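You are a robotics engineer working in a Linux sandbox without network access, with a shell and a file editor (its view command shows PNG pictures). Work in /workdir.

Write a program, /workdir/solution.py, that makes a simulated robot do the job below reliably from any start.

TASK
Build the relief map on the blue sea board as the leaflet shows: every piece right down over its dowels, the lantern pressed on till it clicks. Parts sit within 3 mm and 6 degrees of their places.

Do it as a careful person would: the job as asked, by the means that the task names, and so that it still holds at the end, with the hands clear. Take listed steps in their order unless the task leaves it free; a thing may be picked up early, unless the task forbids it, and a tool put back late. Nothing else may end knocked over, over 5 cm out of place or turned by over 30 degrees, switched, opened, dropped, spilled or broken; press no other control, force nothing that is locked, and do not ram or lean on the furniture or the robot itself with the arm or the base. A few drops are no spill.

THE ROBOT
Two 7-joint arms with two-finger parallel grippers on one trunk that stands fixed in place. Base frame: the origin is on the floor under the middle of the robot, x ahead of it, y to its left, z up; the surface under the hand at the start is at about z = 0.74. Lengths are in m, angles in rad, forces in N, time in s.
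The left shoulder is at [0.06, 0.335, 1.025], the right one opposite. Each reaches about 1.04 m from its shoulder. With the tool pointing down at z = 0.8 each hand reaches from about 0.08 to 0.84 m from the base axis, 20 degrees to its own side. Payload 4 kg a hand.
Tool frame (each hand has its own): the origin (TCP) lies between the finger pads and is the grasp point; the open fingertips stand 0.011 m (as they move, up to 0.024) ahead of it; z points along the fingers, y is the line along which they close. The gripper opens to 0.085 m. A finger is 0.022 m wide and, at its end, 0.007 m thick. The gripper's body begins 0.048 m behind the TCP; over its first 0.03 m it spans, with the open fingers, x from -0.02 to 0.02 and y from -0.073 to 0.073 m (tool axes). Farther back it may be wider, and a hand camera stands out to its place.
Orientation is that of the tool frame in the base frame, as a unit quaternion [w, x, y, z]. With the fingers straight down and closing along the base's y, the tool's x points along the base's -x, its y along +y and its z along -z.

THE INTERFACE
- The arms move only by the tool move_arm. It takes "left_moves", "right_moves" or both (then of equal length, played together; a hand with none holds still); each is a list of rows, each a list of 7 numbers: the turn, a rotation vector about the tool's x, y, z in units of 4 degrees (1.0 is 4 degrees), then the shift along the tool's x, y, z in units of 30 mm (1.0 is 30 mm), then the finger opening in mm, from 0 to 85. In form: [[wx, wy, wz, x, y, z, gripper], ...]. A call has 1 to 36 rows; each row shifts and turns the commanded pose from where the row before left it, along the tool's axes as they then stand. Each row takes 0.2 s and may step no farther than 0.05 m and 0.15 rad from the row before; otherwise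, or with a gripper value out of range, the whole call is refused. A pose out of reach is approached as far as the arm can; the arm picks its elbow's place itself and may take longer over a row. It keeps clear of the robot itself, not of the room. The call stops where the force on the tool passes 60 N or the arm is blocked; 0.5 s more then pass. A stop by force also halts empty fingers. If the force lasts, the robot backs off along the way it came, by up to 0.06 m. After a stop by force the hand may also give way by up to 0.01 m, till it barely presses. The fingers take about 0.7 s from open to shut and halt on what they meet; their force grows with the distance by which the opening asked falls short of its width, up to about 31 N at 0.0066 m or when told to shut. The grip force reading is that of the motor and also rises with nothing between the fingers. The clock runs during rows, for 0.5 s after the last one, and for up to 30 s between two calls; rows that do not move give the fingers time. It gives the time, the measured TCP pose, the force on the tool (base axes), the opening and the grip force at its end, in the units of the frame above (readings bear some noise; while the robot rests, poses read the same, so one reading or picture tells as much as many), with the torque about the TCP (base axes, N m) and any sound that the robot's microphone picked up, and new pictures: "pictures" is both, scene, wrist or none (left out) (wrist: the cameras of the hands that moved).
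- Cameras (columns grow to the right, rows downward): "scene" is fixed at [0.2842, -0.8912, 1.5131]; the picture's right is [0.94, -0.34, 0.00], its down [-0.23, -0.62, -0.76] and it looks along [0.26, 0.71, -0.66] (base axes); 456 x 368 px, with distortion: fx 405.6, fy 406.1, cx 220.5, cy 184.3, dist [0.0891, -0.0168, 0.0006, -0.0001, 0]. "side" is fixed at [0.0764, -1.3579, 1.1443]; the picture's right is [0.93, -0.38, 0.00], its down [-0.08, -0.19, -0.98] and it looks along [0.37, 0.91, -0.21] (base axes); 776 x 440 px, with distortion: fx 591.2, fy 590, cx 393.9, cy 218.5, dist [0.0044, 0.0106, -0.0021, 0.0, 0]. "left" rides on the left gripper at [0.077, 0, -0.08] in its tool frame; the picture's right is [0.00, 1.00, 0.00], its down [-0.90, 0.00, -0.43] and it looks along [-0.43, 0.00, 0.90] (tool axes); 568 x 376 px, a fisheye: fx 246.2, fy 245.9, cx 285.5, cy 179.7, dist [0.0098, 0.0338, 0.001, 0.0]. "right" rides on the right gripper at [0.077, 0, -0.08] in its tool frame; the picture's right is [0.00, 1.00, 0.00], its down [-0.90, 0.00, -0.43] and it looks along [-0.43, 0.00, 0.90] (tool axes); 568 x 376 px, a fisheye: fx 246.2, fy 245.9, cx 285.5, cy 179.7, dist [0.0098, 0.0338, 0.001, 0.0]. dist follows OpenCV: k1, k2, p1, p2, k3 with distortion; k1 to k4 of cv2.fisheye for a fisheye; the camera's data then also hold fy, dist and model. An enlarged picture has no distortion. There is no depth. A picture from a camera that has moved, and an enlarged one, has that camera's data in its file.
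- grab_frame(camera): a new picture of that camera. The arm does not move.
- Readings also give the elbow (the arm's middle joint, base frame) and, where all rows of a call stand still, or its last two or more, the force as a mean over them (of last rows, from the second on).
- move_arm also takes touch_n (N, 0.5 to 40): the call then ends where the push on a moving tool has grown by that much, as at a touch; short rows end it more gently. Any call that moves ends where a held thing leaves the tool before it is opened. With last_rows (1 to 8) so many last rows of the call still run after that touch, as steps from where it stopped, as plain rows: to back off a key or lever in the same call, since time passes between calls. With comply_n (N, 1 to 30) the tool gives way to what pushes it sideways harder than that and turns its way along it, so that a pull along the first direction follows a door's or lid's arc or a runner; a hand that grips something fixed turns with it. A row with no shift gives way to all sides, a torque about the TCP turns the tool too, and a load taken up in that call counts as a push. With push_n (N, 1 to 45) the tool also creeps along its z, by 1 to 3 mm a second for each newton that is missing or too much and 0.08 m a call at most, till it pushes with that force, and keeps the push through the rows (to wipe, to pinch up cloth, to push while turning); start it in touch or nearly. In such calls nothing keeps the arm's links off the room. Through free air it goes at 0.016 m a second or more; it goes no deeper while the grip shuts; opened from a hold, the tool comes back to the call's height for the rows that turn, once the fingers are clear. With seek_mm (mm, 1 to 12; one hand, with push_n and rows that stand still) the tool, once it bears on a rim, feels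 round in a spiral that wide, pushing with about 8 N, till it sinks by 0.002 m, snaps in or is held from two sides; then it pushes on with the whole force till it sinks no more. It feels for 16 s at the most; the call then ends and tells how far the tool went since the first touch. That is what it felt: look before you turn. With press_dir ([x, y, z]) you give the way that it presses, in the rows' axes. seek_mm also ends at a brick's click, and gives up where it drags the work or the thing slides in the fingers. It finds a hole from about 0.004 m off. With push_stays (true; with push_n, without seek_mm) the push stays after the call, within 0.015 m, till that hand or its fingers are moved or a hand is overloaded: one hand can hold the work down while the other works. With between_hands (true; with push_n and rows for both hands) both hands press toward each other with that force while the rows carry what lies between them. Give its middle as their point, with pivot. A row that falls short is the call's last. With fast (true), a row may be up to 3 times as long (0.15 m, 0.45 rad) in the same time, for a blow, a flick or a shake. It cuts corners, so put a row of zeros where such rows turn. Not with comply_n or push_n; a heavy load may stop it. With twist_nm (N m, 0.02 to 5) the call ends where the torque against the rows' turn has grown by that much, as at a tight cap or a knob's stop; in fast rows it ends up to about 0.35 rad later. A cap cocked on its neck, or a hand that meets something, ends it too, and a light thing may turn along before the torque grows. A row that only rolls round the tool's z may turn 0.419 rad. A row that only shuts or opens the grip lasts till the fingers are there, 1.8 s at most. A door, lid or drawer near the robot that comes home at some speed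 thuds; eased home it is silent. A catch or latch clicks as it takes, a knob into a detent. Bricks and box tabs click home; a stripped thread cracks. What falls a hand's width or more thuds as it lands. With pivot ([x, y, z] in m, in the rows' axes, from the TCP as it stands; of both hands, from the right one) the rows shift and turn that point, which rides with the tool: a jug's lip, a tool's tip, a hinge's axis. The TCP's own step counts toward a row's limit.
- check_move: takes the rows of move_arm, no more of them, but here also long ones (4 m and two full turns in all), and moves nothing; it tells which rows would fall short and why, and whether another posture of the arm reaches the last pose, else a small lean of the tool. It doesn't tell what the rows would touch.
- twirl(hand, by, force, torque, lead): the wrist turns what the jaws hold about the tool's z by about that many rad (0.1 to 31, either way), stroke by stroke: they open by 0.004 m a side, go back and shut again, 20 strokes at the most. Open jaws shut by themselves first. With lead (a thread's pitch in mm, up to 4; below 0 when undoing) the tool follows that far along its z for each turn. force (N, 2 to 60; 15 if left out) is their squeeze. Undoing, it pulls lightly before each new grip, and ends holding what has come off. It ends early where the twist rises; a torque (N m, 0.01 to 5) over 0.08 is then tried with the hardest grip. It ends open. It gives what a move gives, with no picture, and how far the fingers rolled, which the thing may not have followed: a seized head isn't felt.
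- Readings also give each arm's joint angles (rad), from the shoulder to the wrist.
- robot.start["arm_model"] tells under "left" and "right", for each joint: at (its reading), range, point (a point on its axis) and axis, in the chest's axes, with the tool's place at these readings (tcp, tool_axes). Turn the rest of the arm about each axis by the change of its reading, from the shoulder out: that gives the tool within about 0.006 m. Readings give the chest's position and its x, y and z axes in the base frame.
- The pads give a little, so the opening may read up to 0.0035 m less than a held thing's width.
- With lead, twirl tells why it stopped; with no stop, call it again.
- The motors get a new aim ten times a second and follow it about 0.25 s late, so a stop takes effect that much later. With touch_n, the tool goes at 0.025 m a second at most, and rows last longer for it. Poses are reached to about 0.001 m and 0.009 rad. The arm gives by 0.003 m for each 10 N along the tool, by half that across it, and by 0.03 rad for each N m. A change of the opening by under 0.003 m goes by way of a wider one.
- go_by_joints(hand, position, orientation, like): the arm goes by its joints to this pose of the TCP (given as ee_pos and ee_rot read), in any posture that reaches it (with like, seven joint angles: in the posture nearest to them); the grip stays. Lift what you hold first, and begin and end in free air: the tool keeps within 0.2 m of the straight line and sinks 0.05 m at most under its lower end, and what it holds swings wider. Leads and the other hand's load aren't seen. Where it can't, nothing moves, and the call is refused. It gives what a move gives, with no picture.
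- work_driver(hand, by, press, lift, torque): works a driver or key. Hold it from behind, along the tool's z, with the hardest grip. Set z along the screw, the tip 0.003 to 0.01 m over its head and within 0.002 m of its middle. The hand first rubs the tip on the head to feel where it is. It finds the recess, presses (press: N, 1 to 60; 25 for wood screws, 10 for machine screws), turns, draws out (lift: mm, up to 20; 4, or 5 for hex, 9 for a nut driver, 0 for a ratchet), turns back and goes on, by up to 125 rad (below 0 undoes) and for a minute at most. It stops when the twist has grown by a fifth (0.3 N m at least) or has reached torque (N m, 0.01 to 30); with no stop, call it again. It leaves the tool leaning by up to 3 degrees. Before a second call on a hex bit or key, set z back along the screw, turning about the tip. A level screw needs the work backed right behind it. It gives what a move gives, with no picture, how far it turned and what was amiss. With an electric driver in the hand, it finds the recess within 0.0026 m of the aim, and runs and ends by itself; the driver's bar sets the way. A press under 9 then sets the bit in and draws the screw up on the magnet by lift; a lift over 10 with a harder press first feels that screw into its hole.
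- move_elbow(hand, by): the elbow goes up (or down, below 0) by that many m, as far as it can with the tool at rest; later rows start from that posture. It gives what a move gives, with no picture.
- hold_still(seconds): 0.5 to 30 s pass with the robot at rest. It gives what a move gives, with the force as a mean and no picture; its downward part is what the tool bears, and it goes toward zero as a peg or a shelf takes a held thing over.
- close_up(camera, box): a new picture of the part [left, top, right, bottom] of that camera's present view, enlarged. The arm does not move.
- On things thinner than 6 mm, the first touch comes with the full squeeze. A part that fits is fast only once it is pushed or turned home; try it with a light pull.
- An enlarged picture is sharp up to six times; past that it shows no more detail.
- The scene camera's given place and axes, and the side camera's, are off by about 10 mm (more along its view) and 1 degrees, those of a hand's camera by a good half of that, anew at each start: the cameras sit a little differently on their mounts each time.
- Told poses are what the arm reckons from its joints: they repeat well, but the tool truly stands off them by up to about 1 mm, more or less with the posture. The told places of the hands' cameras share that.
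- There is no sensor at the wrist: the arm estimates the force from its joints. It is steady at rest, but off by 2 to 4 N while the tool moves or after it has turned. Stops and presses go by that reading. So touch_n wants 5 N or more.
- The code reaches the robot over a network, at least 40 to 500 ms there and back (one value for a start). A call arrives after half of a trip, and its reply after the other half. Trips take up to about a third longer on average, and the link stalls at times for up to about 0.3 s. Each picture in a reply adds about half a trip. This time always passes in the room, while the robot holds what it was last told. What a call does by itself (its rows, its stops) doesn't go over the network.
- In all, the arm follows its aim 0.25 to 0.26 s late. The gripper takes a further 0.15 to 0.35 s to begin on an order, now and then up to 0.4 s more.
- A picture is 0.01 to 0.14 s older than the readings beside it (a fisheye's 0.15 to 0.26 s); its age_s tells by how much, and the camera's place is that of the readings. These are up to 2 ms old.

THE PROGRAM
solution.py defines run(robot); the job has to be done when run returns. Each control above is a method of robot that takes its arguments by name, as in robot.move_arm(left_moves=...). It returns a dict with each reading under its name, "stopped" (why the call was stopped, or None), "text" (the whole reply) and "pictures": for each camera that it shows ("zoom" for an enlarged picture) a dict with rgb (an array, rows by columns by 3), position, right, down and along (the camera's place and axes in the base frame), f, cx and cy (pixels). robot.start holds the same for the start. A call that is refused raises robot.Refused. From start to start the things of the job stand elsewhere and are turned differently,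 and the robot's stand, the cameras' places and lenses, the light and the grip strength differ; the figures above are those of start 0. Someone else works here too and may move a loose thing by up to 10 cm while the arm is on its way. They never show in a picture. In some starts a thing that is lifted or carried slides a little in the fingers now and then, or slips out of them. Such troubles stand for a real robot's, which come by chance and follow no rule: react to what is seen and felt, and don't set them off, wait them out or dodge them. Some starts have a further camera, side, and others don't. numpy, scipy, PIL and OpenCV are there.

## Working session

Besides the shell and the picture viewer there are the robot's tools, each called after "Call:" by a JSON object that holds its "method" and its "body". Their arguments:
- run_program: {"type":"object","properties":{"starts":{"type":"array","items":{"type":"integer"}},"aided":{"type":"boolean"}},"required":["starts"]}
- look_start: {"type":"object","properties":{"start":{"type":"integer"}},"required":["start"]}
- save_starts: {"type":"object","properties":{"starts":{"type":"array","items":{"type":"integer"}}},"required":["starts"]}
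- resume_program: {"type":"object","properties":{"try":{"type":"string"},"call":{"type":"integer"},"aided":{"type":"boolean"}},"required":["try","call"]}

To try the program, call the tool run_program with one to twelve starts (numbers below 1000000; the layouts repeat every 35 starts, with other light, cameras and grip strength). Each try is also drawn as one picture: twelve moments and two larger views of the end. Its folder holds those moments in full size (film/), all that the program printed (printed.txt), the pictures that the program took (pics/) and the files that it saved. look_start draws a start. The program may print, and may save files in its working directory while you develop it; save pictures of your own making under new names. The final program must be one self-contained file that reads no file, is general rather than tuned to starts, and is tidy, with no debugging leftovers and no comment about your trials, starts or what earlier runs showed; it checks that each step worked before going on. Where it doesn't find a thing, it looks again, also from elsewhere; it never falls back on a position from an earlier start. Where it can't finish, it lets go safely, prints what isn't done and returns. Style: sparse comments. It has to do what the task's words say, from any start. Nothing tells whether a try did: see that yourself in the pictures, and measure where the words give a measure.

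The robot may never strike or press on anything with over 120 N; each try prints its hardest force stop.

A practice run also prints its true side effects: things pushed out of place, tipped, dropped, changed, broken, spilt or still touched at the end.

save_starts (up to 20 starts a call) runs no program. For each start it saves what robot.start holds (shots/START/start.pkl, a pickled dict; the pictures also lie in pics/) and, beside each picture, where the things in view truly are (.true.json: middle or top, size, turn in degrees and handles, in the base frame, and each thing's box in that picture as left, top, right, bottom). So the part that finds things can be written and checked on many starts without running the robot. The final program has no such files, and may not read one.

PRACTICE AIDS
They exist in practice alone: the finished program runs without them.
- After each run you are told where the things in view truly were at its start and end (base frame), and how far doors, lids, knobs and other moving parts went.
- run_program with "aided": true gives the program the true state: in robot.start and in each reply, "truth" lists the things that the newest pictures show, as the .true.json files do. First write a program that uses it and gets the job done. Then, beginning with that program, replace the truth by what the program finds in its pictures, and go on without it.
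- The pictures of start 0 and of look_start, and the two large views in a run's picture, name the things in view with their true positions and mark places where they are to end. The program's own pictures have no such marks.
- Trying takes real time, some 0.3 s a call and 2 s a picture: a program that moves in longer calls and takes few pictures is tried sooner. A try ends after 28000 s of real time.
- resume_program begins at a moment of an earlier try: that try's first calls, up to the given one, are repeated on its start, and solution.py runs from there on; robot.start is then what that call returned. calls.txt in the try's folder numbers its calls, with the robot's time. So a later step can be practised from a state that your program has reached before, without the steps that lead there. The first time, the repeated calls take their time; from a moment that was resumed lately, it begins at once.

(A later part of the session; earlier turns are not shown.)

```bash
cd /workdir; sed -n 530,1010p solution.py
```

```text
            x = x - np.linalg.solve(normal, slope)
    return Match(pivot @ twist(x) @ carried, np.mean(hits), len(hits), np.mean(misses))


# ---------------------------------------------------------------- arms

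UPPER_ARM, FOREARM, HAND_LENGTH = 0.4208, 0.3143, 0.3095
WIDE_OPEN = 85 * MM
REST_JOINTS = [-0.7, 0.35, 0.0, 1.6, 0.0, 1.2, 1.8]
HOUSING = np.array([  # boxes in the tool frame, mirrored in y: knuckles, base, plug, camera, module, wrist
    [[-20, 0, -95], [20, 73, -50]], [[-40, 0, -150], [40, 42, -66]], [[-62, 0, -118], [-30, 20, -75]],
    [[30, 0, -120], [100, 18, -70]], [[25, 0, -170], [90, 48, -130]], [[-47, 0, -360], [47, 47, -150]]]) * MM


def hand_axes(yaw, lean, roll=0.0):
    """Fingers down with the camera toward -x, leant so that the wrist goes toward +x, rolled, then turned by yaw."""
    return Rotation.from_euler("yxz", [lean, roll, yaw]).as_matrix() @ np.diag([-1.0, 1, -1])


def fingertip(opening):
    """How far the fingertips stand ahead of the tool's origin."""
    return np.sqrt(0.0575 ** 2 - (opening / 2 - 0.0055) ** 2) - 0.033


def finger_boxes(opening):
    boxes = np.array([[[-11, 0, -38], [11, 8, 0]], [[-10, 0, -38], [10, 11.5, -5]], [[-13, 0, -60], [13, 15, -19]],
                      [[-13, 0, -60], [13, 23, -33]], [[-20, -6, -75], [20, 31, -44]]]) * MM
    return boxes + [0, opening / 2, fingertip(opening)]


def lowest(boxes, pose):
    """The height of the lowest corner of each box and its mirror image."""
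    up = pose[2, :3] * [1, -np.sign(pose[2, 1]), 1]
    return pose[2, 3] + (boxes * up).min(1).sum(1)


def gap(boxes, pose, points):
    """The least distance, up to 50 mm, from the points to the boxes or their mirror images."""
    local = (points - pose[:3, 3]) @ pose[:3, :3]
    local[:, 1] = abs(local[:, 1])
    local = local[((local > boxes[:, 0].min(0) - 0.05) & (local < boxes[:, 1].max(0) + 0.05)).all(1), None]
    beyond = np.maximum(np.maximum(boxes[:, 0] - local, local - boxes[:, 1]), 0)
    return np.sqrt((beyond ** 2).sum(2).min(initial=0.05 ** 2))


def wrist_of(pose):
    return pose[:3, 3] - HAND_LENGTH * pose[:3, 2]


class Arm:
    def __init__(self, robot, name):
        self.robot, self.name, self.side = robot, name, SIDE[name]
        self.reply = start = robot.start
        joints = np.array(start["arm_model"][name]["point"])
        self.shoulder = np.array(start["chest position"]) + joints[1] @ np.array(start["chest axes"])
        self.rest = frame((0.4, 0.61 * self.side, 1.02), hand_axes(2.0 * self.side, 0))
        self.opening = WIDE_OPEN
        self.lens = start["pictures"][name]
        self.camera = inv(self.pose) @ camera_pose(self.lens)
        self.mount = np.eye(4)
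        self.load = self.held = self.gripped = None  # the part in the hand, its pose in the tool frame, its width

    def reading(self, key):
        return np.array(self.reply[f"{self.name}_{key}"])

    @property
    def pose(self):
        return frame(self.reading("ee_pos"), Rotation.from_quat(np.roll(self.reading("ee_rot"), -1)).as_matrix())

    @property
    def width(self):
        return float(self.reading("grip_width"))

    @property
    def heard_click(self):
        sounds = self.reply["text"].partition("heard:")[2].partition("\n")[0]
        return "snap" in sounds or "click" in sounds

    def wind(self, pose):
        """How far the hand is turned from the way that the arm points, and that way."""
        way = np.arctan2(*(wrist_of(pose) - self.shoulder)[1::-1])
        yaw = np.arctan2(-pose[0, 1], pose[1, 1])
        return (self.side * (yaw - way) + 0.35) % (2 * np.pi) - 0.35, way

    def slack(self, pose):
        """Roughly how far the pose lies within the arm's reach; below zero it doesn't."""
        wrist = wrist_of(pose)
        span = norm(wrist - self.shoulder)
        if not 0.3 < span < 0.724:
            return min(span - 0.3, 0.724 - span)
        out = (wrist - self.shoulder) / span
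        ahead = (UPPER_ARM ** 2 - FOREARM ** 2 + span ** 2) / (2 * span)
        forearm = (span - ahead) * out - np.sqrt(UPPER_ARM ** 2 - ahead ** 2) * unit(UP - out[2] * out)
        across = unit(np.cross(UP, out))
        along, aside, under = np.array([unit(forearm), across, np.cross(across, unit(forearm))]) @ pose[:3, 2]
        wind = self.wind(pose)[0]
        return min(span - 0.3, 0.724 - span, wrist[0] - 0.24, 0.2 * (under + 0.3 * abs(aside) - 0.3), 0.2 * (along + 0.39),
                   0.15 * (wind - 0.1), 0.15 * (5.6 - wind))

    def between(self, first, last, step=0.04):
        """Poses up to the last one, a row apart. The wrist keeps to a straight line and within its turning range."""
        yaws = [way + self.side * wind for wind, way in (self.wind(first), self.wind(last))]
        tilts = [level((0, 0, 0), -yaw)[:3, :3] @ pose[:3, :3] for yaw, pose in zip(yaws, (first, last))]
        tip = Rotation.from_matrix(tilts[1] @ tilts[0].T).as_rotvec()
        turn = abs(yaws[1] - yaws[0]) + norm(tip)
        swing = HAND_LENGTH * (norm(tip) + abs(yaws[1] - yaws[0]) * max(norm(t[:2, 2]) for t in tilts))
        count = int(np.ceil(max((norm(wrist_of(last) - wrist_of(first)) + swing) / step, turn / 0.14, 1e-6)))
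        poses = []
        for s in np.arange(1, count + 1) / count:
            axes = level((0, 0, 0), yaws[0] + s * (yaws[1] - yaws[0]))[:3, :3] @ twist(np.r_[0, 0, 0, s * tip])[:3, :3] @ tilts[0]
            origin = (1 - s) * wrist_of(first) + s * wrist_of(last) + HAND_LENGTH * axes[:, 2]
            poses.append(frame([*origin[:2], (1 - s) * first[2, 3] + s * last[2, 3]], axes))
        return poses

    def play(self, poses, **options):
        """Runs one row to each pose. Tells why it stopped, or None."""
        steps = [untwist(inv(a) @ b) for a, b in zip([self.pose] + poses, poses)]
        rows = [[float(v) for v in (*s[3:] / (4 * DEG), *s[:3] / (30 * MM), self.opening / MM)] for s in steps]
        for first in range(0, len(rows), 36):
            try:
                self.reply = self.robot.move_arm(**{f"{self.name}_moves": rows[first:first + 36]}, **options)
            except self.robot.Refused:
                return "refused"
            if self.reply["stopped"]:
                return self.reply["stopped"]
        return "fell short" if norm(self.pose[:3, 3] - poses[-1][:3, 3]) > 7 * MM else None

    def go(self, *stations, step=0.04, rest=2, **options):
        """Moves through the stations, with a pause at each so that no corner is cut."""
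        poses = []
        for station in stations:
            poses += self.between(poses[-1] if poses else self.pose, station, step) + [station]
        return self.play(poses[:-1] + poses[-1:] * rest, **options)

    def unwind(self):
        """Goes to the resting place by the joints, in the usual posture."""
        try:
            self.reply = self.robot.go_by_joints(
                hand=self.name, position=self.rest[:3, 3].tolist(), like=REST_JOINTS,
                orientation=np.roll(Rotation.from_matrix(self.rest[:3, :3]).as_quat(), 1).tolist())
        except self.robot.Refused:
            self.go(self.rest)

    def grip(self, opening):
        self.opening = float(np.clip(opening, 0, WIDE_OPEN))
        self.play([self.pose] * 2)

    def look(self, points=None):
        """A new picture: the whole fisheye view, or an enlarged part of it that holds the points."""
        if points is None:
            picture = self.robot.grab_frame(camera=self.name)["pictures"][self.name]
        else:
            size = np.array(self.lens["rgb"].shape[1::-1]) - 1
            pixels = to_pixels(self.lens, apply(inv(self.pose @ self.camera @ self.mount), points))
            low, high = np.maximum(pixels.min(0), [110, 0]), np.minimum(pixels.max(0), size - [110, 0])
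            half = np.clip((high - low).max() / 2 + 8, 47, 150)
            middle = np.clip((low + high) / 2, half, size - half)
            box = [int(v) for v in (*(middle - half), *(middle + half))]
            picture = self.robot.close_up(camera=self.name, box=box)["pictures"]["zoom"]
        return self.view(picture, self.width)

    def view(self, picture, width):
        boxes = np.r_[finger_boxes(width), HOUSING[1:2]] + [[-2 * MM], [2 * MM]]
        boxes = np.r_[boxes, np.sort(boxes * [1, -1, 1], axis=1)]
        tool = frame(self.pose[:3, 3], camera_pose(picture)[:3, :3] @ self.camera[:3, :3].T)
        return View(picture, tool @ self.camera, self.mount, tool, boxes)


# ---------------------------------------------------------------- planning

LEANS = np.array([-30, -15, 0, 10, 20, 30, 40, 50, 60]) * DEG
TIP_HEIGHT = 2.5 * MM  # of the fingertips over what a part stands on
HOVER = 55 * MM
CARRY = 60 * MM  # over the table, clear of any part that stands there
TAKING = [(18 * MM, 0), (12 * MM, 0.3), (9.5 * MM, 1.8)]  # openings beyond the part's width, and their costs
LEAVING = [(12 * MM, 0), (7 * MM, 0.3)]
HANDY = [(0.4, 0), (0.5, 0.36), (0.5, -0.32)]  # spots that are easy to reach
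TABLE_NEAR, TABLE_FAR, TABLE_HALF_WIDTH = 0.27, 0.39, 0.61  # the last two count from the board's middle


@dataclass(eq=False)
class Part:
    kind: Kind
    pose: np.ndarray = None  # where it was last seen
    lost: bool = True
    placed: bool = False
    fallen: bool = False  # it may lie otherwise than upright on the table

    @property
    def middle(self):
        return apply(self.pose, self.kind.body.middle)


@dataclass
class Clutter:
    points: np.ndarray
    table: float

    def near(self, tool):
        return Clutter(self.points[norm(self.points - wrist_of(tool) / 2 - tool[:3, 3] / 2, axis=1) < 0.25], self.table)

    def room(self, tool, opening):
        """How near the hand comes to anything but the surface under its fingertips."""
        fingers = finger_boxes(opening)
        tips = lowest(fingers, tool).min()
        if tips < self.table + 0.5 * MM or lowest(HOUSING, tool).min() < self.table + 8 * MM:
            return 0.0
        return min(gap(fingers, tool, self.points[self.points[:, 2] > tips - 1.5 * MM]), gap(HOUSING, tool, self.points) - 3 * MM)


class Bench:
    """Where the board and the parts were last seen."""

    def __init__(self, board):
        self.parts = [Part(kind) for kind, _ in LEAFLET_ORDER]
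        self.leaflets = [board @ level((x, 0.14, -BOARD_THICKNESS)) for x in (-0.15, 0.15)]  # till it has been seen
        self.set_board(board)

    def set_board(self, board):
        self.board, self.table = board, board[2, 3] - BOARD_THICKNESS
        x, y = board[:2, 3]
        self.bounds = np.array([[TABLE_NEAR, y - TABLE_HALF_WIDTH], [x + TABLE_FAR, y + TABLE_HALF_WIDTH]])
        wall = grid([x + TABLE_FAR + 0.02], spread(-0.9, 0.9, 0.025), self.table + spread(0, 0.5, 0.025))
        beyond = grid(spread(0.2, 1.1, 0.025), y + np.array([-0.75, -0.7, 0.7, 0.75]), self.table + spread(0, 0.08, 0.02))
        self.room = np.r_[wall, beyond]

    def things(self, but=None, loose=True):
        fixed = [(BOARD, self.board)] + [(LEAFLET, pose) for pose in self.leaflets]
        return fixed + [(p.kind.body, p.pose) for p in self.parts if p is not but and not p.lost and (loose or p.placed)]

    def points(self, but=None):
        return np.concatenate([self.room] + [apply(pose, body.skin) for body, pose in self.things(but)])

    def clutter(self, but=None):
        return Clutter(self.points(but), self.table)

    def move_board(self, pose):
        pose = level((*pose[:2, 3], self.board[2, 3]), yaw_of(pose))
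        for part in self.parts:
            if part.placed:
                part.pose = pose @ inv(self.board) @ part.pose
        self.board = pose

    def spots(self, side):
        """Places from over which one half of the table can be seen."""
        return [np.array([x, self.board[1, 3] + side * y, self.table]) for x, y in ((0.76, 0.39), (0.46, 0.39), (0.44, 0.06))]

    def on_table(self, points, margin=0.0):
        return ((points[..., :2] > self.bounds[0] + margin) & (points[..., :2] < self.bounds[1] - margin)).all(-1)


@dataclass
class Grasp:
    turn: float
    lean: float
    tool: np.ndarray  # in the part's frame
    width: float


@functools.lru_cache(None)
def grasps(kind):
    """Every way to hold a part of this kind."""
    result = []
    for turn, lean in itertools.product(np.arange(24) * np.pi / 12 if kind.round else (kind.skew, kind.skew + np.pi), LEANS):
        axes = hand_axes(turn, lean)
        rise = TIP_HEIGHT + kind.depth * MM * np.cos(lean) + 11 * MM * abs(np.sin(lean))
        pad = np.array([kind.grip[0] * MM, 0, max(kind.grip[1] * MM, rise)])
        skin = (kind.body.skin - pad) @ axes
        across = skin[(abs(skin[:, 0]) < 12 * MM) & (skin[:, 2] < kind.depth * MM), 1]
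        width = 2 * kind.body.high[0] if kind.round else np.ptp(across)
        centre = 0 if kind.round else (across.max() + across.min()) / 2
        origin = pad + axes @ [0, centre, kind.depth * MM - fingertip(width)]
        result.append(Grasp(turn, lean, frame(origin, axes), width))
    return result


@dataclass
class Stance:
    """A grasp at one pose of the part, with the opening that there is room for."""
    arm: Arm
    grasp: Grasp
    pose: np.ndarray
    opening: float
    cost: float

    @property
    def tool(self):
        return self.pose @ self.grasp.tool


def stance(arm, grasp, pose, clutter, rise, margins):
    """Rates a grasp at a pose from which the hand must be able to go straight up by rise."""
    tool = pose @ grasp.tool
    slack = min(arm.slack(tool), arm.slack(shifted(tool, rise * UP)))
    if slack < 0:
        return None
    near, best = clutter.near(tool), None
    for extra, penalty in margins:
        opening = min(grasp.width + extra, WIDE_OPEN)
        room = near.room(tool, opening)
        cost = penalty + 3 * max(0, 1 - room / (10 * MM)) ** 2 + 1.5 * max(0, 1 - slack / 0.04) ** 2
        if room > 1.5 * MM and (best is None or cost < best.cost):
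            best = Stance(arm, grasp, pose, opening, cost)
        if room > 8 * MM:
            break
    return best


def stances(arms, kind, pose, clutter, rise=0.03, margins=TAKING, only=lambda arm, grasp: True):
    found = [stance(arm, grasp, pose, clutter, rise, margins) for arm in arms for grasp in grasps(kind) if only(arm, grasp)]
    return [s for s in found if s]


def sweeps_clear(skins, points):
    """Whether a part that slides through these places keeps its distance from the points."""
    distances = cKDTree(points[points[:, 2] < skins[..., 2].max() + 5 * MM, :2]).query(skins[..., :2])[0]
    return distances.min() >= min(8 * MM, 0.9 * distances[0].min())


def pickings(arms, part, clutter):
    """The stances for taking a part. A narrow one may be taken askew: the closing fingers turn it square."""
    kind = part.kind
    picks = stances(arms, kind, part.pose, clutter)
    for turn in np.array([-45, -32, -20, 20, 32, 45]) * DEG if kind in (BOAT, BRIDGE) else ():
        poses = [part.pose @ level((0, 0, 0), share * turn) for share in np.linspace(0, 1, 6)]
        if sweeps_clear(np.array([apply(pose, kind.body.skin) for pose in poses]), clutter.points):
            wider = 22 * MM * (abs(np.tan(turn)) + 1 / np.cos(turn) - 1)
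            picks += stances(arms, kind, poses[-1], clutter, margins=[(a + wider, b + 2 + 3 * abs(turn)) for a, b in TAKING])
    return picks


def pairings(kind, picks, puts):
    """(cost, pick, put) for the stances that have the arm and the hold in common, best first."""
    found = []
    for pick, put in itertools.product(picks, puts):
        a, b = pick.grasp, put.grasp
        if pick.arm is put.arm and a.lean == b.lean and (kind.round or abs(wrap((a.turn - b.turn) * kind.symmetry)) < 0.01):
            winding = abs(pick.arm.wind(pick.tool)[0] - pick.arm.wind(put.tool)[0]) if kind.round else 0
            style = (a.lean / (24 * DEG)) ** 2 if kind.round else ((a.lean - 17 * DEG) / (30 * DEG)) ** 2
            style += 0.1 * winding
            found.append((pick.cost + put.cost + style, pick, put))
    return sorted(found, key=lambda plan: plan[0])


def free_spots(bench, clutter, outline, yaws, own=None):
    """Level poses on the table with room for the outline: for each turn, the nearest to a few handy spots."""
    cell, points = 5 * MM, clutter.points
    free = np.ones(np.ceil(np.diff(bench.bounds, axis=0)[0] / cell).astype(int) + 1, np.uint8)
    free[tuple(((points[bench.on_table(points), :2] - bench.bounds[0]) / cell).round().astype(int).T)] = 0
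    free[[0, -1]] = free[:, [0, -1]] = 0
    distance = cv2.distanceTransform(free, cv2.DIST_L2, 5) * cell
    spots = grid(*(spread(a + 0.05, b - 0.05, 0.015) for a, b in bench.bounds.T), [bench.table])
    for yaw in yaws:
        turned = apply(level((0, 0, 0), yaw), outline[::1 + len(outline) // 100])
        cells = ((spots[:, None, :2] + turned[:, :2] - bench.bounds[0]) / cell).round().astype(int)
        room = distance[tuple(np.clip(cells, 0, np.array(free.shape) - 1).T)].min(0)
        for spot in HANDY + ([] if own is None else [own[:2]]):
            price = norm(spots[:, :2] - spot, axis=1) + 4 * np.maximum(0.055 - room, 0) + 9 * (room < 0.018)
            if price.min() < 1:
                yield level(spots[price.argmin()], yaw)


def plans(bench, arms, part, goal, rise=0.03):
    """(cost, pick, put) for bringing the part to the goal, or else to a spot from which it can be brought there."""
    kind, clutter = part.kind, bench.clutter(part)
    puts = stances(arms, kind, goal, clutter, rise, LEAVING) if goal is not None else []
    picks = pickings(arms, part, clutter)
    found = pairings(kind, picks, puts)
    if picks and not (found and found[0][0] < 4.5):
        holds = {(s.arm, s.grasp.lean) for s in picks + puts}
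        yaws = np.arange(1 if kind.round else 12 // kind.symmetry) * np.pi / 6
        for pose in free_spots(bench, clutter, kind.body.skin, yaws, None if goal is None else part.middle):
            there = stances(arms, kind, pose, clutter, only=lambda arm, grasp: (arm, grasp.lean) in holds)
            first, second = pairings(kind, picks, there), pairings(kind, there, puts) if goal is not None else [(0,)]
            if first and second:
                cost, pick, put = first[0]
                found.append((cost + second[0][0] + 3 + norm(pose[:3, 3] - part.pose[:3, 3]), pick, put))
    return sorted(found, key=lambda plan: plan[0])


def drags(bench, arms, part):
    """(arm, tool pose, shift) for sliding a layer under the shut fingertips to where it can be taken."""
    kind, clutter = part.kind, bench.clutter(part)
    skin, found = apply(part.pose, kind.body.skin), []
    paths = [spread(0, length, 0.01)[:, None] * way for way in circle(np.arange(16) * np.pi / 8) for length in (0.03, 0.06, 0.1)]
    for path in paths:
        if bench.on_table(skin + path[-1], 0.03).all() and sweeps_clear(skin + path[:, None], clutter.points):
            there = shifted(part.pose, path[-1])
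            cost = min([s.cost for s in stances(arms, kind, there, clutter)], default=20) + 8 * norm(path[-1])
            found.append((cost + 12 * min(norm(there[:2, 3] - arm.shoulder[:2]) for arm in arms), path))
    for _, path in sorted(found, key=lambda entry: entry[0]):
        options = []
        for arm, yaw, lean in itertools.product(arms, np.arange(32) * np.pi / 16, LEANS[1:]):
            tool = frame(apply(part.pose, kind.body.high * UP), hand_axes(yaw, lean))
            tool = tool @ frame((11 * MM * np.sign(lean), 0, -fingertip(0)))
            slack = min(arm.slack(shifted(tool, shift)) for shift in (0 * UP, 0.03 * UP, path[-1]))
            if slack > 0:
                options.append((abs(lean) + 1.5 * max(0, 1 - slack / 0.04) ** 2, arm, tool))
        for _, arm, tool in sorted(options, key=lambda entry: entry[0]):
            if all(clutter.room(shifted(tool, shift), 0) > 6 * MM for shift in path):
                yield arm, tool, path[-1]
                break


def drawn_in(arm, pose, span=0.712):
    """The pose, moved toward the shoulder as far as it takes to come within reach."""
    out = wrist_of(pose) - arm.shoulder
    excess = norm(out[:2]) - np.sqrt(max(span ** 2 - out[2] ** 2, 0.1))
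    return shifted(pose, -max(excess, 0) * unit(out * [1, 1, 0]))


def climb(arm, pose, rise):
    """Stations from the pose upward: straight up as far as the arm reaches, then drawn in."""
    out = wrist_of(pose) - arm.shoulder
    upright = np.clip(np.sqrt(max(0.722 ** 2 - norm(out[:2]) ** 2, 0)) - out[2], 0, rise)
    bend = [shifted(pose, upright * UP)] if 0.01 < upright < rise else []
    return [pose, *bend, drawn_in(arm, shifted(pose, rise * UP), 0.722)]


def route(arm, start, goal, bench, opening, load=None, held=None):
    """The stations of a low, clear way from start to goal, for the hand and its load."""
    hand, points = np.r_[finger_boxes(opening), HOUSING], bench.points(load)
    bounds = np.array([[load.kind.body.low, load.kind.body.high]]) if load else None

    def bottom(pose):
        return min(lowest(hand, pose).min(), apply(pose @ held, load.kind.body.skin)[:, 2].min() if load else np.inf)

    def room(pose, above=0.0):
        near = points[(norm(points - pose[:3, 3] + 0.12 * pose[:3, 2], axis=1) < 0.3) & (points[:, 2] > above)]
        return min(gap(hand, pose, near), gap(bounds, pose @ held, near) if load else np.inf)

    def passes(stations, fits):
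        return all(arm.slack(p) > -0.008 and fits(p) for a, b in zip(stations, stations[1:]) for p in arm.between(a, b, 0.018))

    def climbs(pose, margin):
        floor = bottom(pose) + 3 * MM
        need = min(margin, room(pose, floor) - 2 * MM)
        ways = (climb(arm, pose, rise) if rise else [pose] for rise in np.arange(max(bench.table + CARRY - floor, 0), 0.3, 0.012))
        ways = itertools.takewhile(lambda way: passes(way, lambda p: room(p, floor) >= need), ways)
        return [way for way in ways if room(way[-1]) >= margin]

    def effort(up, down, back):
        return max(up[-1][2, 3], down[-1][2, 3]) + up[-1][2, 3] + down[-1][2, 3] + back

    def fits(pose):
        inland = min(norm(end[-1][:3, 3] - pose[:3, 3]) for end in (up, down))
        return room(pose) >= margin + min(0.9 * margin, 0.2 * inland) and bottom(pose) > bench.table + 0.025

    for margin in (8 * MM, 3 * MM):
        options = itertools.product(climbs(start, margin), climbs(goal, margin), (0, 0.08, 0.16))
        for up, down, back in sorted(options, key=lambda option: effort(*option)):
            across = arm.between(up[-1], down[-1])
            detour = [shifted(across[len(across) // 2], (-back, 0, 0))] * (back > 0)
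            if passes([up[-1], *detour, down[-1]], fits):
                return up[1:] + detour + down[::-1]
    return None


def lead_in(arm, tool):
    """Where the hand hovers before it comes down to the tool pose, and a station on the way there."""
    back = unit(UP - tool[2, 1] * tool[:3, 1])
    return drawn_in(arm, shifted(tool, HOVER * back)), shifted(tool, 0.03 * back)


def takeable(clutter, pick):
    """Whether the way down to the pick is clear, and nothing else comes between the closing fingers."""
    hover, near = lead_in(pick.arm, pick.tool)
    way = [hover] + pick.arm.between(hover, near, 0.01) + pick.arm.between(near, pick.tool, 0.01)
    closes = clutter.room(pick.tool, pick.grasp.width + 3 * MM) > 0.5 * MM
    return closes and all(clutter.room(pose, pick.opening) > MM for pose in way)


def carriable(bench, part, pick, put, rise):
    return route(pick.arm, pick.tool, shifted(put.tool, rise * UP), bench, pick.grasp.width, part, inv(pick.grasp.tool)) is not None


# ---------------------------------------------------------------- righting a fallen part

PAD = 11 * MM  # half a pad's width
SINKS = np.arange(-6, 13, 3) * MM
TIPPINGS = np.array([hand_axes(0, lean, roll) for lean, roll in grid(np.arange(-70, 76, 5), np.arange(-60, 61, 10)) * DEG
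```

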